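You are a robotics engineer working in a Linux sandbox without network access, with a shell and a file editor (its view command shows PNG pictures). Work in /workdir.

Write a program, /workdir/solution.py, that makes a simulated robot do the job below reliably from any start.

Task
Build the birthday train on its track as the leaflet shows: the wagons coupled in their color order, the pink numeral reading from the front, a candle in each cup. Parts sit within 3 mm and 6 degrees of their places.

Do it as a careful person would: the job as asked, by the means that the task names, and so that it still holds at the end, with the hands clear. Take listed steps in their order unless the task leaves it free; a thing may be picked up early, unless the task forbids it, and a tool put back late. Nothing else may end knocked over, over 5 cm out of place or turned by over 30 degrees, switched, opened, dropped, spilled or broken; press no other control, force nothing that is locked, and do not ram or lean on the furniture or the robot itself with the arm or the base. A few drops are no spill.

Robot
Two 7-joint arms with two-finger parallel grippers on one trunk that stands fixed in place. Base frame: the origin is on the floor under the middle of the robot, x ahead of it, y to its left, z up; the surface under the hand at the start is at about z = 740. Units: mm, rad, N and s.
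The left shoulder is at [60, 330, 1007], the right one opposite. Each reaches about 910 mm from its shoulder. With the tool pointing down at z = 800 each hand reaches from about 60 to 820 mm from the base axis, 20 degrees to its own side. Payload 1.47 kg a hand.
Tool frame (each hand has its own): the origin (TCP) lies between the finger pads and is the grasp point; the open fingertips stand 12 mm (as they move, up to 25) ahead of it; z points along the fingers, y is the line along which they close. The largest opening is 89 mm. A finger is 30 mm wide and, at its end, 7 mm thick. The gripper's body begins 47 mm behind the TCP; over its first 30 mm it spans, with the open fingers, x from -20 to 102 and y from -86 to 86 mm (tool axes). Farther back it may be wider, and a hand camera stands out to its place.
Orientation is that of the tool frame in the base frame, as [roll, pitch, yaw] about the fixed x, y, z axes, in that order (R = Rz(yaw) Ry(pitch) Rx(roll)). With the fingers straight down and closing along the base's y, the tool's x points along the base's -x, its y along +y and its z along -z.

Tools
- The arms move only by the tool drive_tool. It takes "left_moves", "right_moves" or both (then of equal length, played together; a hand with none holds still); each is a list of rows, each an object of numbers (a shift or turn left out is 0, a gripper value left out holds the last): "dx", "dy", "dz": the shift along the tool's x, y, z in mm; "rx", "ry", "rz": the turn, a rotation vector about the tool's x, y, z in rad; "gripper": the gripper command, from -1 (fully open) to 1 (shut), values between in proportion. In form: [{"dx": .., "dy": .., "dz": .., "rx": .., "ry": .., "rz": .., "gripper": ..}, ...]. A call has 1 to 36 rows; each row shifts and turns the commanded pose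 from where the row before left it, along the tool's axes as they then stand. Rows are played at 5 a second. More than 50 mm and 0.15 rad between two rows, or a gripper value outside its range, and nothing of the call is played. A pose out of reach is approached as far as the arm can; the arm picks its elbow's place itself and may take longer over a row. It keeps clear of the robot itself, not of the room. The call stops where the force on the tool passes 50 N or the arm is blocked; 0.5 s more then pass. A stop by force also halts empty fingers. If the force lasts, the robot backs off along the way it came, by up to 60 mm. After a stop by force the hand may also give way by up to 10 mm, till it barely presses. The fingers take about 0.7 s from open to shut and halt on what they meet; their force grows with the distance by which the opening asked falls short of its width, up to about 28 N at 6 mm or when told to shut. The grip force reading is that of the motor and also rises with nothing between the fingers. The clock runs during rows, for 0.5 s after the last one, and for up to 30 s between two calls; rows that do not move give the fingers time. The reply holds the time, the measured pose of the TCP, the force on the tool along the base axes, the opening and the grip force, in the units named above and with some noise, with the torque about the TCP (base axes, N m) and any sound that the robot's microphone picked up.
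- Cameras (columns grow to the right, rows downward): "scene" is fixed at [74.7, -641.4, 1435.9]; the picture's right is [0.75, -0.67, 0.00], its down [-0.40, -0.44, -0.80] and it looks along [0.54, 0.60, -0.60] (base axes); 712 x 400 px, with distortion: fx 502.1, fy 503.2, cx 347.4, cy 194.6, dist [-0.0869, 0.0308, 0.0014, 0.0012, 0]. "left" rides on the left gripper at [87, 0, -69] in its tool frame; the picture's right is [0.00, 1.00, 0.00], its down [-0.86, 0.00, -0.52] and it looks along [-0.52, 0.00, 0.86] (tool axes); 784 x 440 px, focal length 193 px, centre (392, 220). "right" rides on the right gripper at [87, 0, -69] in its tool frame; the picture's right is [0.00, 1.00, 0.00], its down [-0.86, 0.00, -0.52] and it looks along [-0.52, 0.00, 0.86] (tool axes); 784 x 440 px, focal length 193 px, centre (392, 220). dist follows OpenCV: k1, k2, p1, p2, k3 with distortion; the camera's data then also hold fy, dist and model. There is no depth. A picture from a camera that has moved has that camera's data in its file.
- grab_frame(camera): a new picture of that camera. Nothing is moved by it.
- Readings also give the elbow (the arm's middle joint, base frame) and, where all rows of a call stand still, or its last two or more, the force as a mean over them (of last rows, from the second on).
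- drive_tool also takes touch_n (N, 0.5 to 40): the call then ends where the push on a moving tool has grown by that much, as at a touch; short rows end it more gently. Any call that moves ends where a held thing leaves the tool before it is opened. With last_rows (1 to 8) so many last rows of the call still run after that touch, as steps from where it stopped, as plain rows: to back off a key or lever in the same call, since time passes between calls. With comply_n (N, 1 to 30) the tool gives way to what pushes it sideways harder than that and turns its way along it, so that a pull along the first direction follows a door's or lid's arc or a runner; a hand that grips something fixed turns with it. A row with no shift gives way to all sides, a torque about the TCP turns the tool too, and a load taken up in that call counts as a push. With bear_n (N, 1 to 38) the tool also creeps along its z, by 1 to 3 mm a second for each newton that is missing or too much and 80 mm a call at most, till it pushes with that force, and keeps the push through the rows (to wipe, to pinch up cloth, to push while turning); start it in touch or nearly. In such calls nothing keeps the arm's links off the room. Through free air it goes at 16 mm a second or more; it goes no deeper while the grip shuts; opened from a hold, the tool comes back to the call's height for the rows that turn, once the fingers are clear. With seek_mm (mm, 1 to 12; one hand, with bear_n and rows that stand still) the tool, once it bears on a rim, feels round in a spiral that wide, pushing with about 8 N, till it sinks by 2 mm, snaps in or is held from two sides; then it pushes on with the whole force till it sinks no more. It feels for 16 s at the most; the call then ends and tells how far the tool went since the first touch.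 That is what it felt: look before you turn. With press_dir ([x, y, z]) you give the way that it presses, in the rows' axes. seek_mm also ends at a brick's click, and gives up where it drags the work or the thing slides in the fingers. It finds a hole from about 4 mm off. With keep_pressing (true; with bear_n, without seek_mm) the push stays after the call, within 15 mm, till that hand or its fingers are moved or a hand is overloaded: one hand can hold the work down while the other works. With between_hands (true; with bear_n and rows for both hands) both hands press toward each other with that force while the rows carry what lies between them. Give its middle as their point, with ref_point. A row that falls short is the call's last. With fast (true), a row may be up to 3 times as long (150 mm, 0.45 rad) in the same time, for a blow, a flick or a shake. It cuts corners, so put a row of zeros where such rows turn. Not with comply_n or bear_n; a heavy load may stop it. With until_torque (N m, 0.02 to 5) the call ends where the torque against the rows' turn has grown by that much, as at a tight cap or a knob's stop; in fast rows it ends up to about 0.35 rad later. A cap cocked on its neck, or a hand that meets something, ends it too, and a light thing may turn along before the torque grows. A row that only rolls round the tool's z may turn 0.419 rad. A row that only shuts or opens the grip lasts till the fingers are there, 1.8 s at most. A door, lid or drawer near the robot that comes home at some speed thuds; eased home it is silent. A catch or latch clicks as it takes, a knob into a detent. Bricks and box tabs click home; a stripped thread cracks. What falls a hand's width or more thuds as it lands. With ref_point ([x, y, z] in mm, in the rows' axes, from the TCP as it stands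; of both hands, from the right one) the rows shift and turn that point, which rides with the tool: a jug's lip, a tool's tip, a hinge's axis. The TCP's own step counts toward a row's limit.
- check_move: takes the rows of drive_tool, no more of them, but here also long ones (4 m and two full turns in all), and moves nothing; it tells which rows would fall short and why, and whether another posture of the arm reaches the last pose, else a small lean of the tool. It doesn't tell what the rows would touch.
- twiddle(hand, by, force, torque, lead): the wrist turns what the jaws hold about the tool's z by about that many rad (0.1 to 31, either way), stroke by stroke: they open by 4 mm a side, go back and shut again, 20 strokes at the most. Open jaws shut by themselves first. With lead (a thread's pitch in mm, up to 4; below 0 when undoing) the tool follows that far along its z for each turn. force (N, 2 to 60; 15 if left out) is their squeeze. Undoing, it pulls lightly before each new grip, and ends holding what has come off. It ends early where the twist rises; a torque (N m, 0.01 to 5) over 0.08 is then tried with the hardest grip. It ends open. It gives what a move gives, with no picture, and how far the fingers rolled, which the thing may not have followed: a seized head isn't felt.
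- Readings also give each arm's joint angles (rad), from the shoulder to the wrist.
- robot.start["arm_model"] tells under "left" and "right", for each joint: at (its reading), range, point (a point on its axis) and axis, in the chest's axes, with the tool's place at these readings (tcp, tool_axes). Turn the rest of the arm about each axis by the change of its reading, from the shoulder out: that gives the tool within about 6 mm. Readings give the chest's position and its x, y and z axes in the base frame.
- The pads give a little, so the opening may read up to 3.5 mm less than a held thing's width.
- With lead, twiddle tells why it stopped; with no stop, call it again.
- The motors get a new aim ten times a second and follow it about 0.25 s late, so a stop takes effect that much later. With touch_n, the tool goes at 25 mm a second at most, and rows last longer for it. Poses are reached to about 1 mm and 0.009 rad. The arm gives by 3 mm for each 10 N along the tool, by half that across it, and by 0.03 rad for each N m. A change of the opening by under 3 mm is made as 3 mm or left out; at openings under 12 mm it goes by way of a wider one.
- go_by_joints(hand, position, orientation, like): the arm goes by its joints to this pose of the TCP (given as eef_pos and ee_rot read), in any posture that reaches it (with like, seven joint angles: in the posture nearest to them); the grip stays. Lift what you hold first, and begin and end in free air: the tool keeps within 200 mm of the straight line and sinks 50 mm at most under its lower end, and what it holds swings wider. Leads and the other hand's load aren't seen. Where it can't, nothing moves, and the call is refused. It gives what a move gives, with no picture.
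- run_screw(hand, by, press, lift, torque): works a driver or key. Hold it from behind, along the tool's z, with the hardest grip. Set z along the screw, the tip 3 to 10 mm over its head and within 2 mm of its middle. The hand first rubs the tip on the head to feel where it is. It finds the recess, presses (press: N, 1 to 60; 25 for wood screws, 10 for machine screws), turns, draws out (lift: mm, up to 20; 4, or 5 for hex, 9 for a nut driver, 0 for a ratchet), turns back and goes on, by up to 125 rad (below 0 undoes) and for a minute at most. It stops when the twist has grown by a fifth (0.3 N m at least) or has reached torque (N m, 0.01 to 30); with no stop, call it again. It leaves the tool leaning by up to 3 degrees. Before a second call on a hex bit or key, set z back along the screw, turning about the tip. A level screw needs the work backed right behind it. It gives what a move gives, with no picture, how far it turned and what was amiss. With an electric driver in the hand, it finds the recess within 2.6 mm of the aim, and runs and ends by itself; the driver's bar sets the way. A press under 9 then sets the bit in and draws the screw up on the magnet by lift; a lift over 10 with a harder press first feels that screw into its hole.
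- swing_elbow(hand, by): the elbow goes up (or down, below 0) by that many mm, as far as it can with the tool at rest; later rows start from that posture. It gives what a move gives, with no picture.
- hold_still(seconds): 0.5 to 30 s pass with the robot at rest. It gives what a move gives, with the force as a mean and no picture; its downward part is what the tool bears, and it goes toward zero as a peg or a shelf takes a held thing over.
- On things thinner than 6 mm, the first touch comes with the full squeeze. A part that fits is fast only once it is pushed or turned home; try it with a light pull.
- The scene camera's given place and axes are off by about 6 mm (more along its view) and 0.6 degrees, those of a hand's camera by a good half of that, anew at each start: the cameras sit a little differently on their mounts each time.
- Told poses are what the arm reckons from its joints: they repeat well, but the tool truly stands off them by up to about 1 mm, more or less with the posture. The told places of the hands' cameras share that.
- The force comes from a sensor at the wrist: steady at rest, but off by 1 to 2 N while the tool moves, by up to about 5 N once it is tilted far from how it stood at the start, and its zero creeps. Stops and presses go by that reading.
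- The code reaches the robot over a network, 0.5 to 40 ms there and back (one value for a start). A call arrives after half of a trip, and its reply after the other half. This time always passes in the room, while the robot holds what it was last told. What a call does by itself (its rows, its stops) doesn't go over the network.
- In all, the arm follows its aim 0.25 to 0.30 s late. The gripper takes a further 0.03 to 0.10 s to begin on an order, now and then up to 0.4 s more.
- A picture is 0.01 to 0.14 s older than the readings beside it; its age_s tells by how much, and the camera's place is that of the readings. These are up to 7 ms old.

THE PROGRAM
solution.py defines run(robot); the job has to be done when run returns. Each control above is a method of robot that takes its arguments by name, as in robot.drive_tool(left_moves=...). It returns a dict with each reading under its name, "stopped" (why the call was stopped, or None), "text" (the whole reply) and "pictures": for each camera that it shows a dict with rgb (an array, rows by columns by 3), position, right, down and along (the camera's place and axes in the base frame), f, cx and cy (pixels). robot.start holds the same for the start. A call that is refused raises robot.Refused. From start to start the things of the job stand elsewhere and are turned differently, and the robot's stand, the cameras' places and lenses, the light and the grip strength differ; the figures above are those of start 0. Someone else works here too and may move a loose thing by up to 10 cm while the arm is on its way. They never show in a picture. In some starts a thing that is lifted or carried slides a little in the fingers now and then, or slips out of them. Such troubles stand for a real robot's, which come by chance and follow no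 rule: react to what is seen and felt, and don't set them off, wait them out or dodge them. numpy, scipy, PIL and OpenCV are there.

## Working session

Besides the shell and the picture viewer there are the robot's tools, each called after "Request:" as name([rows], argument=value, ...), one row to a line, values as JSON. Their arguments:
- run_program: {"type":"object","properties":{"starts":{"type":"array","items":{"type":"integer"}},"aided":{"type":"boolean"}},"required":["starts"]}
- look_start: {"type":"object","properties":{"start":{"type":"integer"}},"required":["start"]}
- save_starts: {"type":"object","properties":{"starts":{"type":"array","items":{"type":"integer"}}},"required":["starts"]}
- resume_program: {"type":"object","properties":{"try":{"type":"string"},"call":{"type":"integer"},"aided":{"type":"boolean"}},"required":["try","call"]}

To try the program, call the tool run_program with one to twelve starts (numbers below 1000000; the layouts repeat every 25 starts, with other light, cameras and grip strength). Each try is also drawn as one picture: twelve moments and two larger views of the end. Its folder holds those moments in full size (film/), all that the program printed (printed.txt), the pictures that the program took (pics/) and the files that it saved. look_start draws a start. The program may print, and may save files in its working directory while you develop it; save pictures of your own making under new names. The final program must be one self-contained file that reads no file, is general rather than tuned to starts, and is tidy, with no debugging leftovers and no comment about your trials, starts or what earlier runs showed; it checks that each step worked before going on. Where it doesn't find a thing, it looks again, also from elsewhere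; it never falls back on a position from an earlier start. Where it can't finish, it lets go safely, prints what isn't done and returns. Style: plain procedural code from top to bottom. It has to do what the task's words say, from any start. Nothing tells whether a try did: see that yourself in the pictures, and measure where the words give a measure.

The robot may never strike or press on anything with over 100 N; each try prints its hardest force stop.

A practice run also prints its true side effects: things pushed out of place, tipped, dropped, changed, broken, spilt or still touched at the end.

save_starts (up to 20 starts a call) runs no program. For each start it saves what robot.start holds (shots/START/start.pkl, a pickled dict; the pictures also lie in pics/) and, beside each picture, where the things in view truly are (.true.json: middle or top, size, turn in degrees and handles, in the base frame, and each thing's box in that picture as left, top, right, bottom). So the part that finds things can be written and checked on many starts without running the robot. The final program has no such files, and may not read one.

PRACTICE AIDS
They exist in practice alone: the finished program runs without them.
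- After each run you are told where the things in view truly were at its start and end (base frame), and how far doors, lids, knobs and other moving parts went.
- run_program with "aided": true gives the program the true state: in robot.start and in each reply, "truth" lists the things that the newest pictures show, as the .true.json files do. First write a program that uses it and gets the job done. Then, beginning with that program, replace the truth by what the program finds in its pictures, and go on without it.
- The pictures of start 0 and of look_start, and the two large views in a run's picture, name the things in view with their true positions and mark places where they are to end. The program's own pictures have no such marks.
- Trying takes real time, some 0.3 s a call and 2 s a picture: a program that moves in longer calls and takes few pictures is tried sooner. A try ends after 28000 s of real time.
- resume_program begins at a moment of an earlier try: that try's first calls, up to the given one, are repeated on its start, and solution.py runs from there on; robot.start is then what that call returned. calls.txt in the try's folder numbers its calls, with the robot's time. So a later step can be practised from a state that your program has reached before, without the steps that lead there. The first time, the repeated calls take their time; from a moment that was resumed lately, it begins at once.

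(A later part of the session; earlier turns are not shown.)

```bash
cd /workdir && cat src/h_steps* src/i_find* src/k_task*
```

```text
# ---------------------------------------------------------------- the leaflet's steps

LOOSE = ['purple', 'blue', 'orange', 'boiler', 'cab', 'numeral', 'stack'] + ['cup'] * 4
# How far a coupling lets a wagon roll either way.
PLAY = 1.3
CANDLE_SEATS = [frame(x, 0, 6) for x in (-75, -25, 25, 75)]


def leaflet():
    """Each step: the part, its place, and the earlier step whose part takes it (None for the track and chassis)."""
    steps = []

    def add(name, kind, on, x, z):
        steps.append(dict(name=name, kind=kind, on=on, offset=frame(x, 0, z), tries=0))
        return steps[-1]

    boiler = add('boiler', 'boiler', None, -19.6, 33.7)
    add('cab', 'cab', None, 32, 42)
    add('smoke stack', 'stack', boiler, -15.7, 42.7)
    wagons = [add(f'{kind} wagon', kind, None, 114 + 102 * i, 12) for i, kind in enumerate(WAGONS)]
    add('numeral', 'numeral', wagons[0], 0, 22)
    cups = [add(f'cup {i + 1}', 'cup', wagon, x, 22)
            for i, (wagon, x) in enumerate(itertools.product(wagons[1:], (-22, 22)))]
    for i, cup in enumerate(cups):
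        add(f'candle {i + 1}', 'candle', cup, 0, 5)
    return steps


def new_thing(kind):
    """lead is where to look if its pose is in doubt, step the step that placed it, parent what it sits on."""
    return dict(kind=kind, pose=None, lead=None, step=None, parent=None)


def things_of(world, kind):
    return [thing for thing in world['things'] if thing['kind'] == kind]


def part_of(world, step):
    """The thing that this step has put in place, if any."""
    return next((thing for thing in world['things'] if thing['step'] is step), None)


def base_of(world, step):
    return things_of(world, 'track')[0] if step['on'] is None else part_of(world, step['on'])


def support_of(world, step):
    """The thing whose hole, peg or pin takes this step's part; None while that isn't in place itself."""
    if step['kind'] in WAGONS[1:]:
        ahead = things_of(world, WAGONS[WAGONS.index(step['kind']) - 1])[0]
        return ahead if ahead['step'] else None
    return base_of(world, step)


def place_of(world, step):
    """Where the step's part belongs. A wagon follows the pin ahead sideways, and lengthwise only beyond its play."""
    base, support = base_of(world, step)['pose'], support_of(world, step)
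    place = frame(*carry(base, step['offset'][:3, 3]), np.degrees(np.arctan2(base[1, 0], base[0, 0])))
    if step['kind'] in WAGONS[1:] and support:
        along, across, _ = carry(inverse(place) @ support['pose'], (51, 0, 0)) + [51, 0, 0]
        place = place @ frame(along - np.clip(along, -PLAY, PLAY), 0.6 * across)
    return place


def ideal_place(world, step):
    """Where the step's part would be if no coupling or seat had any play."""
    return (ideal_place(world, step['on']) if step['on'] else base_of(world, step)['pose']) @ step['offset']


def is_at(kind, pose, place):
    distance, angle = apart(kind, pose, place)
    return distance < 2.8 and angle < 5.5


def open_steps(world):
    return [step for step in world['steps'] if not part_of(world, step)]


def ready_steps(world, kind):
    """The open steps that could take a part of this kind now."""
    return [step for step in open_steps(world) if step['kind'] == kind and support_of(world, step)]


# ---------------------------------------------------------------- keeping track of the things

# Survey poses for the left hand, as x, y, heading and lean; the right hand mirrors them.
# The leans differ, so that no edge lies behind the fingers twice while the camera is calibrated.
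SURVEYS = [[(380, 390, 0, 5), (600, 390, 0, 18), (600, 130, 0, 22), (380, 130, 0, 9)],
           [(300, 430, 90, 25), (560, 430, 90, 25), (600, 200, 70, 10), (560, -20, -90, 10), (290, 60, -90, 15)]]
# Search scores that settle it or leave it possible.
SURE, POSSIBLE = 0.7, 0.45
# The share of an outline that confirms a pose, the one that shows a part to be in its seat, and within how many pixels.
CONFIRMED, SEATED, BLUR = 0.45, 0.55, 1.3
# How far a part may be off its seat. Along the line of sight the rack tells better than a candle where that stands.
SEAT_SPREAD = (1.5, 1.5, 0.7, 2, 2, 2)
RACK_SPREAD = (0.05, 1.2, 0.05, 0.05, 0.05, 0.05)


def with_load(world, thing):
    """The thing and all that sits on it."""
    children = [child for child in known_things(world) if child['parent'] is thing]
    return [thing] + [part for child in children for part in with_load(world, child)]


def relocate(world, thing, pose):
    """Gives a thing a new pose, and moves along what sits on it."""
    for part in with_load(world, thing)[1:]:
        part['pose'] = pose @ inverse(thing['pose']) @ part['pose']
    thing['pose'] = pose


def doubt(world, thing):
    """Notes that a part, and what sits on it, has to be looked for again."""
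    for part in with_load(world, thing):
        part.update(lead=middle_of(part['kind'], part['pose']), parent=None, step=None)


def usual_spread(world, thing, views):
    """How far a thing's pose may be off.

    How the track stands lengthwise shows only near its ends: from all sides, or in one view till the cab is on.
    """
    if thing['kind'] == 'track':
        ends = carry(thing['pose'], [(0, 0, 0), (330, 0, 0)])
        near = sum(length((ends - view['tool'][:3, 3])[:, :2]).min() < 130 for view in views)
        shown = near >= (3 if things_of(world, 'cab')[0]['step'] else 1)
        return 2.0 if shown else 0.02, 2.0, 0.7, 0.05, 0.05, 0.4
    if thing['parent'] is None:
        return 2.0, 2.0, 0.7, 0.05, 0.05, 1.2
    play_room = 1.5 if thing['kind'] in WAGONS else 0.7
    return play_room, play_room, 0.3, 0.05, 0.05, 1.2


def at_known_height(world, thing):
    """A thing's pose, at the height that it must have as a fixture or in its place, and never sunk into the table."""
    kind, pose = thing['kind'], thing['pose']
    if thing['step']:
        return raised(pose, (place_of(world, thing['step']) - pose)[2, 3])
    if kind in FIXTURES:
        return raised(pose, TABLE - pose[2, 3])
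    return raised(pose, max(0, TABLE - carry(pose, SHAPES[kind]['points'])[:, 2].min()))


def refresh(world, thing, views, spread=None):
    """Fits a thing, after what it sits on, to new views. Tells how well they confirm it, or 0 if they don't."""
    if not views:
        return 0.0
    if thing['parent'] is not None:
        refresh(world, thing['parent'], views)
    kind, held = thing['kind'], world['held']
    others = shapes_of(known_things(world, thing))
    if held:
        others.append((SHAPES[held['thing']['kind']], views[-1]['tool'] @ held['pose']))
    guess = at_known_height(world, thing)
    about = guess if kind == 'track' else level_frame(guess[:3, 3], views[-1]['tool'])
    if thing['parent'] and thing['parent']['kind'] == 'rack':
        spread = RACK_SPREAD
    pose, quality = fit(views, kind, guess, spread or usual_spread(world, thing, views), others, about, BLUR)
    if quality < CONFIRMED:
        return 0.0
    relocate(world, thing, nearest_alike(kind, pose, thing['pose']))
    return quality


def survey_pictures(world, hand, stations):
    use_hand(world, hand)
    set_gap(world, hand, 89)
    taken = []
    for x, y, heading, lean in stations:
        if attempt(travel, world, hand, hand_pose(x, y * HANDS[hand], TABLE + 260, heading * HANDS[hand], lean)):
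            taken.append((world['robot'].grab_frame(camera=hand)['pictures'][hand], tool_pose(world, hand)))
    return taken


def survey(world, stations):
    """Views of the whole table from both hands. The first ones also calibrate the cameras."""
    views = []
    for hand in reversed(HANDS):
        taken = survey_pictures(world, hand, stations)
        if taken and world['mount_quality'][hand] < 0.8:
            mount, quality = calibrate([picture for picture, _ in taken])
            if quality > world['mount_quality'][hand]:
                world['mount'][hand], world['mount_quality'][hand] = mount, quality
        views += [make_view(picture, tool, world['mount'][hand], 89) for picture, tool in taken]
    world['bare'] |= bare_table(views)
    world['surroundings'] = surroundings(world['bare'], known_things(world))
    return views


def search_table(world, views, kind, others, tumbled=False, near=None):
    def allowed(place):
        on_table = place[0] > 150 and world['surroundings'][cells(place)] < 110
        return on_table and (near is None or length((place - near)[:2]) < 260)

    return search(views, kind, shapes_of(others), allowed, tumbled)


def find_fixture(world, thing, views):
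    """Confirms the track or the rack where it was, or else searches the views for it."""
    kind, known = thing['kind'], thing['pose'] is not None
    if known and refresh(world, thing, views):
        return
    found = search_table(world, views, kind, [other for other in known_things(world, thing) if not other['parent']])
    if not found or found[0][0] < (SEATED if known else POSSIBLE):
        return
    if known:
        return relocate(world, thing, nearest_alike(kind, found[0][1], thing['pose']))
    thing['pose'] = found[0][1]
    for candle, seat in zip(things_of(world, 'candle'), CANDLE_SEATS * (kind == 'rack')):
        if candle['pose'] is None:
            candle.update(pose=thing['pose'] @ seat, parent=thing)


def take_stock(world, stations, leave_out=None):
    """Surveys the table for the track, the rack and all missing parts. Returns the views that it took."""
    views = survey(world, stations)
    for kind in FIXTURES:
        find_fixture(world, things_of(world, kind)[0], views)
    for kind in dict.fromkeys([*LOOSE, 'candle']):
        missing = [thing for thing in things_of(world, kind) if thing['pose'] is None and thing is not leave_out]
        for thing, (score, pose) in zip(missing, missing and search_table(world, views, kind, known_things(world))):
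            if score > POSSIBLE:
                thing.update(pose=pose, lead=None if score > SURE and pose[2, 2] > 0.999 else middle_of(kind, pose))
    world['surroundings'] = surroundings(world['bare'], known_things(world))
    return views


def look_around(world, place):
    """Views of a place from three sides, with the hand that is nearer."""
    hand = min(HANDS, key=lambda name: length(world['shoulder'][name] - place))
    use_hand(world, hand)
    set_gap(world, hand, 89)
    outward = place[:2] - world['shoulder'][hand][:2]
    spot = world['shoulder'][hand][:2] + unit(outward) * np.clip(length(outward), 300, 640)
    bearing = np.degrees(np.arctan2(outward[1], outward[0]))
    turns = (110, 0, -110) if wrist_twist(world, hand) < 0 else (-110, 0, 110)
    return [look(world, hand) for turn in turns
            if attempt(travel, world, hand, hand_pose(*spot, TABLE + 160, bearing + turn, 12))]


def neighbours(world, place, reach):
    """The known things that come within reach of a place, seen from above."""
    return [thing for thing in known_things(world)
            if length((carry(thing['pose'], box_round(thing['kind'])) - place)[:, :2]).min() < reach]


def free_seats(world, kind):
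    """The pose, parent and step that a part of this kind would have in each free seat of the train or the rack."""
    seats = [dict(pose=place_of(world, step), parent=base_of(world, step), step=step)
             for step in ready_steps(world, kind)]
    rack = things_of(world, 'rack')[0]
    if kind == 'candle' and rack['pose'] is not None:
        seats += [dict(pose=rack['pose'] @ seat, parent=rack, step=None) for seat in CANDLE_SEATS]
    taken = [thing['pose'] for thing in known_things(world) if thing['kind'] == kind]
    return [seat for seat in seats if all(length((seat['pose'] - pose)[:3, 3]) > 8 for pose in taken)]


def look_closely(world, kind, place, follow_up=True):
    """The score and pose of the best match for a lost part round a place, and the views that show it."""
    views = look_around(world, place)
    for thing in neighbours(world, place, 100):
        if thing['kind'] in FIXTURES:
            find_fixture(world, thing, views)
    for thing in neighbours(world, place, 200):
        if thing['kind'] not in FIXTURES:
            refresh(world, thing, views)
    others = known_things(world)
    seated = [fit(views, kind, seat['pose'], SEAT_SPREAD, shapes_of(others), blur=BLUR)
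              for seat in free_seats(world, kind) if length((seat['pose'][:3, 3] - place)[:2]) < 150]
    found = [(quality + 0.08, pose) for pose, quality in seated if quality > SEATED]
    for tumbled in (False, True):
        if all(score < 0.82 for score, _ in found):
            found += search_table(world, views, kind, others, tumbled, place)
    score, pose = best_first([*found, (0.0, None)])[0]
    if follow_up and pose is not None and length((middle_of(kind, pose) - place)[:2]) > 110:
        return best_first([(score - 0.1, pose, views), look_closely(world, kind, middle_of(kind, pose), False)])[0]
    return score, pose, views


def find_again(world, thing):
    """Looks closely where a part was last. If that doesn't settle it, surveys the table for more leads."""
    kind, leads = thing['kind'], [] if thing['lead'] is None else [thing['lead']]
    thing.update(pose=None, lead=None)
    best = (0.0, None, [])
    for stations in [None, *SURVEYS]:
        if stations:
            views = take_stock(world, stations, thing)
            leads = [middle_of(kind, pose) for _, pose in search_table(world, views, kind, known_things(world))]
        for lead in leads[:3]:
            if best[0] < SURE:
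                best = best_first([best, look_closely(world, kind, lead)])[0]
        if best[0] > (POSSIBLE if stations else SURE):
            break
    else:
        raise Impasse(f'the {kind} part is nowhere to be seen')
    _, pose, views = best
    thing.update(next((seat for seat in free_seats(world, kind) if is_at(kind, pose, seat['pose'])), dict(pose=pose)))
    for other in neighbours(world, middle_of(kind, pose), 120):
        if other is not thing and other['kind'] not in FIXTURES and not refresh(world, other, views):
            doubt(world, other)


# ---------------------------------------------------------------- the job

def sits_right(world, thing, views):
    """Whether the views show the part in its place."""
    kind, step = thing['kind'], thing['step']
    relocate(world, thing, nearest_alike(kind, place_of(world, step), thing['pose']))
    return refresh(world, thing, views, SEAT_SPREAD) > SEATED and is_at(kind, thing['pose'], place_of(world, step))


def check_train(world):
    """Looks along the whole train, and reopens the steps whose parts aren't in their places.

    Lengthwise, the track is taken to stand midway between what the views of its two ends tell.
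    """
    track, sightings = things_of(world, 'track')[0], []
    for x, kinds in ((50, ('boiler', 'cab', 'stack', 'purple', 'numeral')), (267, ('blue', 'orange', 'cup', 'candle'))):
        views = look_around(world, carry(track['pose'], (x, 0, 40)))
        if not refresh(world, track, views):
            take_stock(world, SURVEYS[0])
            views = look_around(world, carry(track['pose'], (x, 0, 40)))
        for step in world['steps']:
            thing = part_of(world, step)
            if thing and step['kind'] in kinds and not sits_right(world, thing, views):
                print(f"{step['name']}: it may have left its place")
                doubt(world, thing)
        sightings.append(track['pose'])
    track['pose'] = track['pose'] @ frame(np.clip((inverse(sightings[1]) @ sightings[0])[0, 3] / 2, -1, 1))
    world['train_in_doubt'] = False


def choose_part(world, step):
    """A part for the step: a missing one first, then one from the table, then one from the rack; the nearest."""
    def order(thing):
        place = thing['lead'] if thing['pose'] is None else thing['pose'][:3, 3]
        return (thing['pose'] is not None and thing['lead'] is None, thing['parent'] is not None,
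                0 if place is None else length(place - place_of(world, step)[:3, 3]))

    return min((thing for thing in things_of(world, step['kind']) if thing['step'] is None), key=order)


def work_on(world, step):
    """One leg of a step: finds the part, or takes it to its place or to where it can be gripped better."""
    thing = choose_part(world, step)
    if thing['pose'] is None or thing['lead'] is not None:
        return find_again(world, thing)
    plan = checked_plan(world, thing, place_of(world, step))
    pick_up(world, thing, plan)
    if plan['leg'] == 'rough':
        return put_away(world)
    if plan['leg'] == 'stopover':
        return set_down(world, plan['target'])
    feel_in(world, step, plan['target'])
    let_go(world)
    thing.update(step=step, parent=base_of(world, step))
    world['banned'] = []
    if not sits_right(world, thing, [look(world, plan['hand'])]):
        lose(world, thing, 'it may not sit right')


def recover(world):
    """Gets both hands empty and up after a setback."""
    for _ in range(3):
        if world['held']:
            attempt(put_away, world)
    if world['held']:
        attempt(put_down_here, world)
    for hand in HANDS:
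        if world['aim'][hand][2, 3] < TABLE + 150:
            attempt(move, world, hand, raised(world['aim'][hand], HOVER), 12)


def build(world):
    """Works on the first open step until none is left."""
    while open_steps(world):
        step = open_steps(world)[0]
        step['tries'] += 1
        if step['tries'] > 24:
            raise Impasse(f"too many setbacks with the {step['name']}")
        try:
            if world['train_in_doubt']:
                check_train(world)
            else:
                work_on(world, step)
        except Setback as setback:
            print(f"{step['name']}: {setback}")
            recover(world)


def finish(world):
    """Looks the train over and mends what is amiss, until all is in place."""
    wagons = [things_of(world, kind)[0] for kind in WAGONS[1:]]
    for limit in (2.0, 2.3, 2.6, 2.9):
        check_train(world)
        if open_steps(world):
            build(world)
        elif all(length(strays(world, wagon)).max() < limit for wagon in wagons):
            return
        elif not attempt(true_up, world, wagons[-1]):
            recover(world)
    raise Impasse('the train does not pass the last check')


def new_world(robot):
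    chest = np.array(robot.start['chest position'])
    world = dict(robot=robot, state=robot.start, steps=leaflet(), held=None, banned=[], train_in_doubt=False,
                 things=[new_thing(kind) for kind in [*FIXTURES, *LOOSE] + ['candle'] * 4],
                 shoulder={hand: chest + robot.start['arm_model'][hand]['point'][1] for hand in HANDS},
                 mount=dict.fromkeys(HANDS, CAMERA_MOUNT), mount_quality=dict.fromkeys(HANDS, 0.0),
                 bare=np.zeros(MAP_SIZE, np.uint8), surroundings=np.zeros(MAP_SIZE, np.uint8))
    world['aim'] = {hand: tool_pose(world, hand) for hand in HANDS}
    return world


def begin(world):
    """Brings the arms into a known posture and finds the things."""
    for hand in [hand for hand in HANDS if not settle_posture(world, hand)]:
        park(world, hand)
    for stations in SURVEYS:
        if any(thing['pose'] is None for thing in world['things']):
            take_stock(world, stations)
    if things_of(world, 'track')[0]['pose'] is None:
        raise Impasse('the track is nowhere to be seen')


def stand_clear(world):
    """Takes both hands well above the table."""
    park(world, 'left')
    attempt(travel, world, 'right', hand_pose(420, -80, TABLE + 300, 0, 30))


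def run(robot):
    world = new_world(robot)
    try:
        begin(world)
        build(world)
        finish(world)
        print('The train is built.')
    except (Impasse, Setback, robot.Refused) as trouble:
        print('Giving up:', trouble)
        print('Not done:', ', '.join([step['name'] for step in open_steps(world)] + ['the last check']))
        recover(world)
    stand_clear(world)
```

```bash
cd /workdir && cat src/a_shapes* src/b_camera* src/c_fit*
```

```text
"""Builds the birthday train on its track, step by step as the leaflet shows.

Every part has a shape model. The hand cameras find the parts by colour and
outline, a planner picks a hand and a grasp (setting a part down in between
where one grasp won't do), and each part is lowered by touch and looked at again.
Lengths are in mm, poses are 4 x 4 matrices in the base frame.
"""
import functools
import itertools

import cv2
import numpy as np
from scipy.ndimage import binary_closing, binary_dilation, binary_fill_holes, gaussian_filter1d
from scipy.spatial.transform import Rotation

TABLE = 740.0
HANDS = {'left': 1, 'right': -1}


class Setback(Exception):
    """A step didn't go as planned; look again and try anew."""


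class Impasse(Exception):
    """The job can't be finished."""


def attempt(action, *arguments):
    """Whether the action went through without a setback."""
    try:
        action(*arguments)
    except Setback:
        return False
    return True


# ---------------------------------------------------------------- poses

def frame(x=0.0, y=0.0, z=0.0, yaw=0.0, pitch=0.0, roll=0.0):
    """A pose from a position and angles in degrees."""
    a, b, c = np.radians([yaw, pitch, roll])
    ca, sa, cb, sb, cc, sc = np.cos(a), np.sin(a), np.cos(b), np.sin(b), np.cos(c), np.sin(c)
    return np.array([[ca * cb, ca * sb * sc - sa * cc, ca * sb * cc + sa * sc, x],
                     [sa * cb, sa * sb * sc + ca * cc, sa * sb * cc - ca * sc, y],
                     [-sb, cb * sc, cb * cc, z],
                     [0, 0, 0, 1]])


def level_frame(point, tool):
    """An upright frame at this point, with its y as near as may be along the tool's."""
    return frame(*point, np.degrees(np.arctan2(-tool[0, 1], tool[1, 1])))


def carry(pose, points):
    return np.asarray(points, float) @ pose[:3, :3].T + pose[:3, 3]


def inverse(pose):
    return np.linalg.inv(pose)


def shifted(pose, shift):
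    return frame(*shift) @ pose


def turned(pose, rotation_vector, pivot):
    turn = np.eye(4)
    turn[:3, :3] = Rotation.from_rotvec(rotation_vector).as_matrix()
    turn[:3, 3] = pivot - turn[:3, :3] @ pivot
    return turn @ pose


def turn_between(a, b):
    """The rotation vector, in base axes, that turns pose a into pose b."""
    return Rotation.from_matrix(b[:3, :3] @ a[:3, :3].T).as_rotvec()


def length(vectors):
    return np.linalg.norm(vectors, axis=-1)


def unit(vectors):
    return vectors / np.maximum(length(vectors), 1e-9)[..., None]


# ---------------------------------------------------------------- shapes
# A shape is a list of convex pieces. A piece is a colour and two rings of points.
# A part's origin is the middle of its foot, and its x points to the train's rear.

def rectangle(x0, x1, width, z, y=0.0):
    return np.array([[x0, y - width / 2, z], [x1, y - width / 2, z],
                     [x1, y + width / 2, z], [x0, y + width / 2, z]], float)


def circle(x, diameter, z, corners=24):
    angles = np.arange(corners) * 2 * np.pi / corners
    radius = diameter / 2 * (1 + 3.3 / corners ** 2)
    return np.stack([x + radius * np.cos(angles), radius * np.sin(angles), np.full(corners, z)], 1)


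def box(colour, x0, x1, width, z0, z1, y=0.0):
    return colour, rectangle(x0, x1, width, z0, y), rectangle(x0, x1, width, z1, y)


def cone(colour, x, d0, d1, z0, z1):
    return colour, circle(x, d0, z0), circle(x, d1, z1)


def hoop(x, diameter, z):
    return circle(0, diameter, x)[:, [2, 0, 1]] + [0, 0, z]


def barrel(colour, x0, x1, diameter, z):
    return colour, hoop(x0, diameter, z), hoop(x1, diameter, z)


def wheels(xs, z):
    return [('black', *(circle(0, 24, side * y, 16)[:, [1, 2, 0]] + [x, 0, z] for y in (20.5, 26.5)))
            for x in xs for side in (-1, 1)]


def prism(colour, outline, axis, lo, hi):
    return (colour, *(np.insert(np.array(outline, float), axis, end, axis=1) for end in (lo, hi)))


def face_plane(corners, inside):
    middle = corners.mean(0)
    normal = unit(np.cross(corners - middle, np.roll(corners, -1, 0) - middle).sum(0))
    normal *= np.sign(normal @ (middle - inside))
    return np.append(normal, normal @ middle)


def shape(pieces, rounded=(), rims=()):
    """Faces and edges of the pieces. Rounded pieces get no edges; rims are mouths of holes and painted hoops."""
    planes, edges = [], []
    for index, (colour, low, high) in enumerate([*pieces, *rounded]):
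        inside, count = np.vstack([low, high]).mean(0), len(low)
        ends = [face_plane(low, inside), face_plane(high, inside)]
        sides = [face_plane(np.array([low[i - 1], low[i], high[i], high[i - 1]]), inside) for i in range(count)]
        planes.append(np.array(ends + sides))
        for i in range(count if index < len(pieces) else 0):
            for a, b, face, other in ((low[i - 1], low[i], ends[0], sides[i]),
                                      (high[i - 1], high[i], ends[1], sides[i]),
                                      (low[i - 1], high[i - 1], sides[i - 1], sides[i])):
                edges.append((a, b, face[:3], other[:3], face[:3] @ other[:3] < 0.8, index, colour))
    for rim in rims:
        for a, b in zip(np.roll(rim, 1, 0), rim):
            out = unit((a + b) / 2 - rim.mean(0)) if np.ptp(rim[:, 2]) else np.array([0.0, 0.0, 1.0])
            edges.append((a + 0.15 * out, b + 0.15 * out, out, out, True, -1, pieces[0][0]))
    model = dict(zip(('a', 'b', 'face', 'other', 'sharp', 'piece', 'colour'), map(np.array, zip(*edges))))
    model['solids'] = [(colour, np.vstack([low, high])) for colour, low, high in [*pieces, *rounded]]
    model['planes'] = np.vstack(planes)
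    model['first'] = np.cumsum([0] + [len(p) for p in planes[:-1]])
    model['points'] = np.vstack([points for _, points in model['solids']])
    model['middle'] = (model['points'].min(0) + model['points'].max(0)) / 2
    model['radius'] = length(model['points'] - model['middle']).max()
    return model


def depth_in(model, points):
    """How deep these points lie inside the model; negative outside."""
    outside = points @ model['planes'][:, :3].T - model['planes'][:, 3]
    return -np.maximum.reduceat(outside, model['first'], axis=1).min(1)


def wagon_shape(colour, holes):
    return shape([box(colour, -40, 40, 40, 11.2, 30), cone('gold', -51, 17.5, 17.5, 18, 21.6),
                  cone('gold', 51, 6, 6, 14.6, 27.2), *wheels((-24, 24), 12)],
                 [box('gold', 40, 57.5, 12, 12, 14.6)], [*holes, circle(-51, 8, 21.6)])


CUP_HOLES = [circle(-22, 19, 30), circle(22, 19, 30)]
SHAPES = {
    'track': shape([box('red', -52, 52, 40, 22, 42), box('wood', -66, 394, 36.4, 0, 16),
                    box('wood', -66, 394, 11, 0, 16, 34.5), box('wood', -66, 394, 11, 0, 16, -34.5),
                    cone('gold', 63, 6, 6, 27, 39.5), *wheels((-35, -9, 33.5), 23.5)],
                   [box('wood', -66, 394, 58, 0, 12), box('red', 26.5, 37.5, 11, 42, 56),
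                    box('gold', 52, 69.5, 12, 24.5, 27), box('black', -64, -52, 34, 17, 28)],
                   [rectangle(-45.6, 5.4, 23.1, 42)]),
    'rack': shape([box('wood', -100, 100, 40, 0, 23)]),
    'boiler': shape([barrel('teal', -27.6, 28.1, 32, 24.5), box('teal', -25.6, 23.6, 22.3, 0, 17),
                     cone('teal', -15.7, 17, 17, 35, 42.7), cone('wood', -15.7, 7.2, 7.2, 42.7, 52.5)],
                    [cone('gold', 11, 11.5, 9, 39, 50), barrel('gold', -33, -28, 9, 24.5)],
                    [hoop(x, 32.4, 24.5) for x in (-3.7, -1.2, 20.4, 22.9)]),
    'cab': shape([box('yellow', -17.7, 17.7, 35.4, 0, 42.4), box('red', -20, 20, 40, 43, 46)]),
    'stack': shape([cone('black', 0, 15.5, 15.5, 0, 12), cone('black', 0, 15.5, 25, 12, 22),
                    cone('black', 0, 25, 25, 22, 31.3)]),
    'purple': wagon_shape('purple', [rectangle(-20.5, 20.5, 17, 30)]),
    'blue': wagon_shape('blue', CUP_HOLES),
    'orange': wagon_shape('orange', CUP_HOLES),
    'numeral': shape([box('pink', -20, 20, 15.4, 0, 11.8), box('pink', 3, 12.8, 11.7, 11.8, 64),
                      box('pink', -20, 20, 11.7, 23, 32),
                      prism('pink', [(-20, 32), (-10.5, 32), (3, 50.5), (3, 64)], 1, -5.85, 5.85)]),
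    'cup': shape([cone('gold', 0, 22, 22, 11, 20), cone('gold', 0, 16.2, 16.2, 0, 11)], rims=[circle(0, 14.7, 20)]),
    'candle': shape([cone('white', 0, 12, 12, 1, 64)],
                    [cone('white', 0, 12, 3, 64, 71), cone('white', 0, 9, 11, 0, 1)]),
}

# The ways a part can come to rest on the table, as (pitch, roll); the first is upright.
ON_SIDE = [(0, 0), (0, 90), (0, -90), (0, 180)]
RESTS = {'track': [(0, 0)], 'rack': [(0, 0)], 'boiler': [(0, 0), (0, 86), (0, -86), (90, 0)],
         'cab': [(0, 0), (87, 0), (180, 0)], 'stack': [(0, 0), (80, 0), (180, 0)],
         'cup': [(0, 0), (82, 0), (180, 0)], 'candle': [(0, 0), (90, 0)],
         'numeral': [(0, 0), (0, 92), (0, -92), (90, 0), (-90, 0)],
         'purple': ON_SIDE, 'blue': ON_SIDE, 'orange': ON_SIDE}
ROUND = ('stack', 'cup', 'candle')
WAGONS = ('purple', 'blue', 'orange')
FIXTURES = ('track', 'rack')
SYMMETRY = {'cab': 90, 'rack': 180}


def resting(kind, rest, yaw, x=0.0, y=0.0, z=TABLE):
    """The pose of a part that rests at height z with its first piece over (x, y)."""
    pose = frame(0, 0, 0, yaw, *rest)
    body = carry(pose, SHAPES[kind]['solids'][0][1]).mean(0)
    return shifted(pose, (x - body[0], y - body[1], z - carry(pose, SHAPES[kind]['points'])[:, 2].min()))


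def distinct_yaws(kind, rest, step):
    if rest[0] % 180:
        return range(0, 360, step)
    return [0] if kind in ROUND else range(0, SYMMETRY.get(kind, 360), step)


def look_alikes(kind, pose, step=15):
    """The poses that leave the part looking the same."""
    if kind in ROUND and abs(pose[2, 2]) < 0.97:
        pose = pose @ frame(yaw=np.degrees(np.arctan2(pose[2, 1], pose[2, 0])))
    return [pose @ frame(yaw=yaw) for yaw in range(0, 360, step if kind in ROUND else SYMMETRY.get(kind, 360))]


def nearest_alike(kind, pose, other):
    return max(look_alikes(kind, pose, 2), key=lambda alike: (alike[:3, :3] * other[:3, :3]).sum())


def middle_of(kind, pose):
    return carry(pose, SHAPES[kind]['middle'])


def apart(kind, pose, other):
    """The distance in mm and the angle in degrees between two poses of a part."""
    return (length(middle_of(kind, pose) - middle_of(kind, other)),
            np.degrees(length(turn_between(nearest_alike(kind, pose, other), other))))


def fingertip(gap):
    """How far the fingertips stand ahead of the TCP at this opening."""
    return np.sqrt(55 ** 2 - ((gap - 18) / 2) ** 2) - 30.3


@functools.lru_cache(maxsize=None)
def gripper_shape(gap):
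    tip, pad = fingertip(gap), gap / 2
    pieces = [prism('white', [(-49, -90), (-49, -54), (-38, -46.5), (38, -46.5), (49, -54), (49, -90)], 0, -24, 24)]
    for side in (-1, 1):
        link = np.array([(pad + 2, tip - 46), (pad + 7, tip - 36), (pad + 17, tip - 38), (pad + 42, tip - 62),
                         (pad + 42, tip - 74), (8, -75)]) * [side, 1]
        pieces += [box('black', -15.5, 15.5, 7.4, tip - 42, tip, side * (pad + 3.7)),
                   box('black', -8, 8, 14, tip - 52, tip - 11, side * (pad + 7)),
                   prism('black', link, 0, -14, 14)]
    return shape(pieces)


# ---------------------------------------------------------------- pictures

CAMERA_MOUNT = frame(86, 0, -70) @ frame(pitch=-31.06) @ frame(yaw=90)
# Straight stretches of one half of the open gripper's outline, in the tool frame.
GRIPPER_OUTLINE = np.array([
    [14.61, 47.41, 11.16, 14.60, 51.67, 11.16], [15.59, 51.51, 9.52, 15.60, 51.53, -3.55],
    [7.47, 58.51, -1.08, 7.50, 58.56, -22.39], [12.02, 44.48, 10.83, -7.69, 44.49, 10.82],
    [-14.72, 44.60, 6.95, -14.72, 44.59, -22.72], [7.26, 65.81, -34.79, 7.26, 75.67, -44.60],
    [23.87, 34.17, -47.04, 23.87, 38.26, -47.75], [23.87, 38.86, -47.89, 23.87, 42.95, -49.44],
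    [23.86, 43.35, -49.66, 23.86, 45.94, -51.41], [23.86, 46.40, -51.74, 23.86, 47.89, -53.85],
    [23.86, 48.02, -54.21, 23.86, 48.60, -56.25], [23.86, 10.28, -46.58, 23.83, 28.05, -46.73]])
TABLE_SAMPLES = np.array(list(itertools.product(range(200, 800, 12), range(-540, 540, 12), [TABLE])))
TABLE_GREY = np.array([104.0, 112.0, 122.0])
# From which hue to which, and the least saturation.
HUES = {'red': (-15, 9, 0.42), 'orange': (10, 32, 0.45), 'wood': (26, 48, 0.17), 'gold': (22, 58, 0.5),
        'yellow': (36, 60, 0.42), 'teal': (160, 202, 0.35), 'blue': (206, 232, 0.38),
        'purple': (242, 285, 0.28), 'pink': (300, 343, 0.24)}


def square(size):
    return np.ones((size, size), np.uint8)


def project(view, points):
    local = (points - view['pose'][:3, 3]) @ view['pose'][:3, :3]
    return view['centre'] + view['f'] * local[..., :2] / np.maximum(local[..., 2:], 1.0)


def ray_point(view, pixel, z):
    """Where the ray through this pixel comes down to height z."""
    ray = view['pose'][:3, :3] @ np.append((pixel - view['centre']) / view['f'], 1)
    return view['pose'][:3, 3] + ray * (z - view['pose'][2, 3]) / min(ray[2], -1e-3)


def lookup(image, pixels):
    """The image's values at these pixels, zero outside of it."""
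    pixels = np.asarray(pixels, np.float32).reshape(len(pixels), -1, 2)
    return cv2.remap(image, pixels, None, cv2.INTER_NEAREST)


def fill(image, pixels, value):
    hull = cv2.convexHull(np.clip(pixels * 16, -1e6, 1e6).astype(np.int32))
    cv2.fillConvexPoly(image, hull, value, shift=4)


def silhouette(view, model, pose, grow, colours=None):
    mask = np.zeros(view['rgb'].shape[:2], np.uint8)
    for colour, points in model['solids']:
        if colours is None or colour in colours:
            fill(mask, project(view, carry(pose, points)), 1)
    return cv2.dilate(mask, square(2 * grow + 1))


def sort_colours(rgb):
    """A mask for each colour. Gold mirrors what is near and white greys in shade, so they get a wide and a pure one."""
    hue, saturation, value = cv2.split(cv2.cvtColor(cv2.GaussianBlur(rgb, (0, 0), 0.6), cv2.COLOR_RGB2HSV))
    masks = {name: ((hue - lo) % 360 < hi - lo) & (saturation > pale) & (value > 16)
             for name, (lo, hi, pale) in HUES.items()}
    masks['gold'] |= masks['wood'] & binary_dilation(masks['gold'], square(3))
    pure_gold = binary_fill_holes(binary_dilation((abs(hue - 49) < 10) & (saturation > 0.52) & (value > 16), square(3)))
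    masks['pure gold'] = pure_gold & (masks['gold'] | masks['orange'])
    masks['wood'] &= saturation < 0.66
    masks['teal'] = binary_closing(masks['teal'], square(5))
    masks['black'] = (value < 62) & (saturation * value < 24)
    masks['white'] = (value > 45) & (saturation < 0.24) & ((saturation < 0.1) | (hue < 130))
    masks['pure white'] = (value > 75) & (saturation < 0.17) & ((saturation < 0.07) | (hue < 130))
    masks['table'] = (abs(hue - 212) < 17) & (abs(saturation - 0.19) < 0.09) & (value > 55) & (value < 175)
    return {name: mask.astype(np.uint8) for name, mask in masks.items()}


def make_view(picture, tool, mount, gap):
    """A picture with its camera's pose, balanced on the table's grey and sorted into colours."""
    view = dict(pose=tool @ mount, tool=tool, f=picture['f'], centre=np.array([picture['cx'], picture['cy']]) - 0.5,
                rgb=np.asarray(picture['rgb'], np.float32), gripper=gripper_shape(gap))
    view['open'] = 1 - silhouette(view, view['gripper'], tool, 3)
    view['open'][:3] = view['open'][-3:] = view['open'][:, :3] = view['open'][:, -3:] = 0
    pixels = project(view, TABLE_SAMPLES)
    pixels = pixels[lookup(view['open'], pixels)[:, 0] > 0]
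    if len(pixels) > 20:
        view['rgb'] = view['rgb'] * (TABLE_GREY / np.median(lookup(view['rgb'], pixels)[:, 0], 0)).astype(np.float32)
    view['colours'] = sort_colours(view['rgb'])
    view['blobs'] = dict(view['colours'], gold=view['colours']['pure gold'], white=view['colours']['pure white'])
    return view


# ---------------------------------------------------------------- fitting a shape to edges

# A fixed table of random numbers, for sampling poses.
RANDOM = np.random.default_rng(0).standard_normal((3000, 6)) * np.linspace(0, 1.3, 3000)[:, None] ** 0.25


def hidden(model, pose, points, eye, own=None):
    """Which points lie inside or behind the model, as seen from eye; own is each point's own piece."""
    points, eye = carry(inverse(pose), points), carry(inverse(pose), eye)
    slope = (eye - points) @ model['planes'][:, :3].T
    reach = (model['planes'][:, 3] + 0.1 - points @ model['planes'][:, :3].T) / np.where(slope == 0, 1e-9, slope)
    enter = np.maximum.reduceat(np.where(slope < 0, reach, 0), model['first'], axis=1)
    leave = np.minimum.reduceat(np.where(slope >= 0, reach, 1), model['first'], axis=1)
    crossed = leave > np.maximum(enter, 0)
    if own is not None:
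        crossed &= own[:, None] != np.arange(crossed.shape[1])
    return crossed.any(1)


def image_normals(view, points, tangents):
    along = project(view, points + 0.1 * tangents) - project(view, points)
    return unit(along)[:, ::-1] * [-1, 1], length(along) / 0.1


def seen_edges(view, model, pose, others):
    """Points along the model's edges that this view can see, with their outward normals in the picture."""
    eye = view['pose'][:3, 3]
    sight = unit(carry(inverse(pose), eye) - (model['a'] + model['b']) / 2)
    facing, other = (sight * model['face']).sum(1), (sight * model['other']).sum(1)
    border = (facing > 0) != (other > 0)
    shown = border | (model['sharp'] & (facing > 0.12) & (other > 0.12))
    spans = length(model['b'] - model['a']) * shown
    spans[spans > 150] /= 4
    ends = np.cumsum(spans)
    step = max(2 * length(eye - pose[:3, 3]) / view['f'], ends[-1] / 700)
    marks = np.arange(step / 2, ends[-1], step)
    edge = np.searchsorted(ends, marks)
    runs = (model['b'] - model['a'])[edge]
    points = carry(pose, model['b'][edge] - runs * ((ends[edge] - marks) / spans[edge])[:, None])
    pixels = project(view, points)
    normals, stretch = image_normals(view, points, unit(runs) @ pose[:3, :3].T)
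    outward = project(view, points + 0.1 * (model['face'] + model['other'])[edge] @ pose[:3, :3].T) - pixels
    normals *= np.where((normals * outward).sum(1) < 0, -1, 1)[:, None]
    keep = (abs(pixels - view['centre']) < view['centre'] - 6).all(1) & (stretch > 0.1)
    keep &= ~hidden(model, pose, points, eye, model['piece'][edge])
    for other_model, other_pose in [(view['gripper'], view['tool']), *others]:
        if length(carry(other_pose, other_model['middle']) - eye) - other_model['radius'] < length(points - eye).max():
            keep[keep] = ~hidden(other_model, other_pose, points[keep], eye)
    return points[keep], normals[keep], model['colour'][edge][keep], border[edge][keep]


def edge_profiles(view, pixels, normals, reach):
    """The picture's contrast across each point, every half pixel from -reach to reach."""
    offsets = np.arange(-reach, reach + 0.1, 0.5)
    grid = pixels[:, None] + offsets[:, None] * normals[:, None]
    along = normals[:, None, ::-1] * [-1, 1]
    strips = [cv2.remap(view['rgb'], (grid + side * along).astype(np.float32), None, cv2.INTER_CUBIC,
                        borderMode=cv2.BORDER_REPLICATE) for side in (-0.8, 0, 0.8)]
    return 2 * length(gaussian_filter1d(np.mean(strips, 0), 1.2, axis=1, order=1)), grid


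def nearest_peaks(contrast, appeal, radius):
    """The offset of the most likely edge within radius of each profile's middle, and its contrast."""
    middle = contrast.shape[1] // 2
    offsets = (np.arange(1, 2 * middle) - middle) / 2
    peak = (contrast[:, 1:-1] > contrast[:, :-2]) & (contrast[:, 1:-1] >= contrast[:, 2:]) & (abs(offsets) <= radius)
    merit = peak * appeal[:, 1:-1] * np.exp(-(offsets / radius) ** 2)
    best, rows = merit.argmax(1), np.arange(len(contrast))
    before, at, after = (contrast[rows, best + i] for i in range(3))
    fraction = 0.25 * (before - after) / np.minimum(before - 2 * at + after, -1e-6)
    return offsets[best] + np.clip(fraction, -0.5, 0.5), at * (merit.max(1) > 0)


def pixel_gains(view, points, normals, pivot):
    """How far each point moves along its normal for a shift of the shape, and for a turn about pivot."""
    axes = view['pose'][:3, :3]
    local = (points - view['pose'][:3, 3]) @ axes
    toward = -(normals * local[:, :2]).sum(1) / local[:, 2]
    gain = view['f'] / local[:, 2:] * (np.column_stack([normals, toward]) @ axes.T)
    return np.hstack([gain, np.cross(points - pivot, gain)])


def edge_evidence(views, model, pose, others, pivot, reach):
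    """Contrast, colour match, gains and border flags of all seen edge points, or None if few are seen."""
    found = []
    for view in views:
        points, normals, colours, border = seen_edges(view, model, pose, others)
        if len(points) < 8:
            continue
        contrast, grid = edge_profiles(view, project(view, points), normals, reach)
        match = np.ones_like(contrast)
        for colour in set(colours[border]):
            chosen = border & (colours == colour)
            match[chosen] = lookup(view['colours'][colour], grid[chosen] - 1.5 * normals[chosen, None])
        found.append((contrast, match, pixel_gains(view, points, normals, pivot), border))
    return [np.concatenate(column) for column in zip(*found)] or None


def fit(views, kind, guess, spread, others=(), about=None, blur=0.9):
    """The pose that best explains the edges, and the share of the outline that bears it out within blur pixels.

    spread tells how far the guess may be off, in mm along and degrees round the axes
    of the pose 'about' (by default the base axes, at the part's origin).
    """
    model, pose = SHAPES[kind], guess
    about = frame(*guess[:3, 3]) if about is None else about
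    pivot = about[:3, 3]
    scale = np.kron(np.eye(2), about[:3, :3]) * np.append(spread[:3], np.radians(spread[3:]))
    state = np.zeros(6)
    for scatter, radius in ((1.0, 18), (0.25, 6), (0, 2.5), (0, 1.5), (0, 1.5)):
        evidence = edge_evidence(views, model, pose, others, pivot + scale[:3] @ state, int(radius) + 3)
        if evidence is None:
            return guess, 0.0
        contrast, match, gains, border = evidence
        gains = gains @ scale
        appeal = np.sqrt(np.minimum(contrast, 30) / 30) * (0.4 + 0.6 * match)
        if scatter:
            steps = RANDOM * scatter
            index = np.rint(2 * gains @ steps.T + appeal.shape[1] // 2).astype(int).clip(0, appeal.shape[1] - 1)
            merit = np.take_along_axis(gaussian_filter1d(appeal, 0.5 + scatter, axis=1), index, 1).mean(0)
            state = state + steps[(merit - 0.003 * ((state + steps) ** 2).sum(1)).argmax()]
        else:
            offsets, strength = nearest_peaks(contrast, appeal, radius)
            step = np.zeros(6)
            for _ in range(4):
                misses = offsets - gains @ step
                weights = np.clip((strength - 2) / 12, 0, 1) / (1 + (misses / (0.3 * radius)) ** 2)
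                weighted = gains.T * weights
                step = np.linalg.solve(weighted @ gains + np.eye(6), weighted @ offsets - state)
            state = state + step
        pose = shifted(turned(guess, scale[3:] @ state, pivot), scale[:3] @ state)
    agrees = (strength > 3) & (abs(misses) < blur)
    coloured = match[:, match.shape[1] // 2 - 2:match.shape[1] // 2 + 1].max(1) > 0
    return pose, float((agrees * (0.4 + 0.6 * coloured))[border].sum() / max(border.sum(), 12))


def calibrate(pictures):
    """Where the camera truly sits on the hand, from the outline of the open gripper in these pictures."""
    stretches = np.vstack([GRIPPER_OUTLINE, GRIPPER_OUTLINE * [1, -1, 1, 1, -1, 1]])
    runs = np.repeat(stretches[:, 3:] - stretches[:, :3], 8, 0)
    points = np.repeat(stretches[:, :3], 8, 0) + runs * np.resize(np.arange(0.5, 8) / 8, len(runs))[:, None]
    view = dict(pose=CAMERA_MOUNT, f=pictures[0]['f'], centre=np.array([pictures[0]['cx'], pictures[0]['cy']]) - 0.5,
                rgb=np.mean([picture['rgb'] for picture in pictures], 0).astype(np.float32))
    dark = cv2.GaussianBlur(np.minimum(view['rgb'].mean(2), 70), (0, 0), 1.5)
    slopes = np.dstack([cv2.Sobel(dark, -1, 1, 0), cv2.Sobel(dark, -1, 0, 1)])
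    shifts = np.array(list(itertools.product(np.arange(-14, 14.1), repeat=3)))
    across = lookup(slopes, project(view, points - shifts[:, None])) * image_normals(view, points, unit(runs))[0]
    state = np.append(shifts[abs(across.sum(2)).mean(1).argmax()], np.zeros(3))
    stiffness = np.diag([0.0025] * 3 + [1600.0] * 3)
    for radius in (4, 3, 2, 1.5, 1.5, 1.5):
        view['pose'] = shifted(turned(CAMERA_MOUNT, state[3:], CAMERA_MOUNT[:3, 3]), state[:3])
        pixels, normals = project(view, points), image_normals(view, points, unit(runs))[0]
        contrast = edge_profiles(view, pixels, normals, 7)[0]
        offsets, strength = nearest_peaks(contrast, np.sqrt(contrast), radius)
        gains = -pixel_gains(view, points, normals, view['pose'][:3, 3])
        weighted = gains.T * (strength > 6) * (pixels[:, 1] < 435) / (1 + (offsets / (0.25 * radius)) ** 2)
        state += np.linalg.solve(weighted @ gains + stiffness, weighted @ offsets - stiffness @ state)
    mount = shifted(turned(CAMERA_MOUNT, state[3:], CAMERA_MOUNT[:3, 3]), state[:3])
    return mount, float(((strength > 6) & (abs(offsets) < 0.7)).mean())
```

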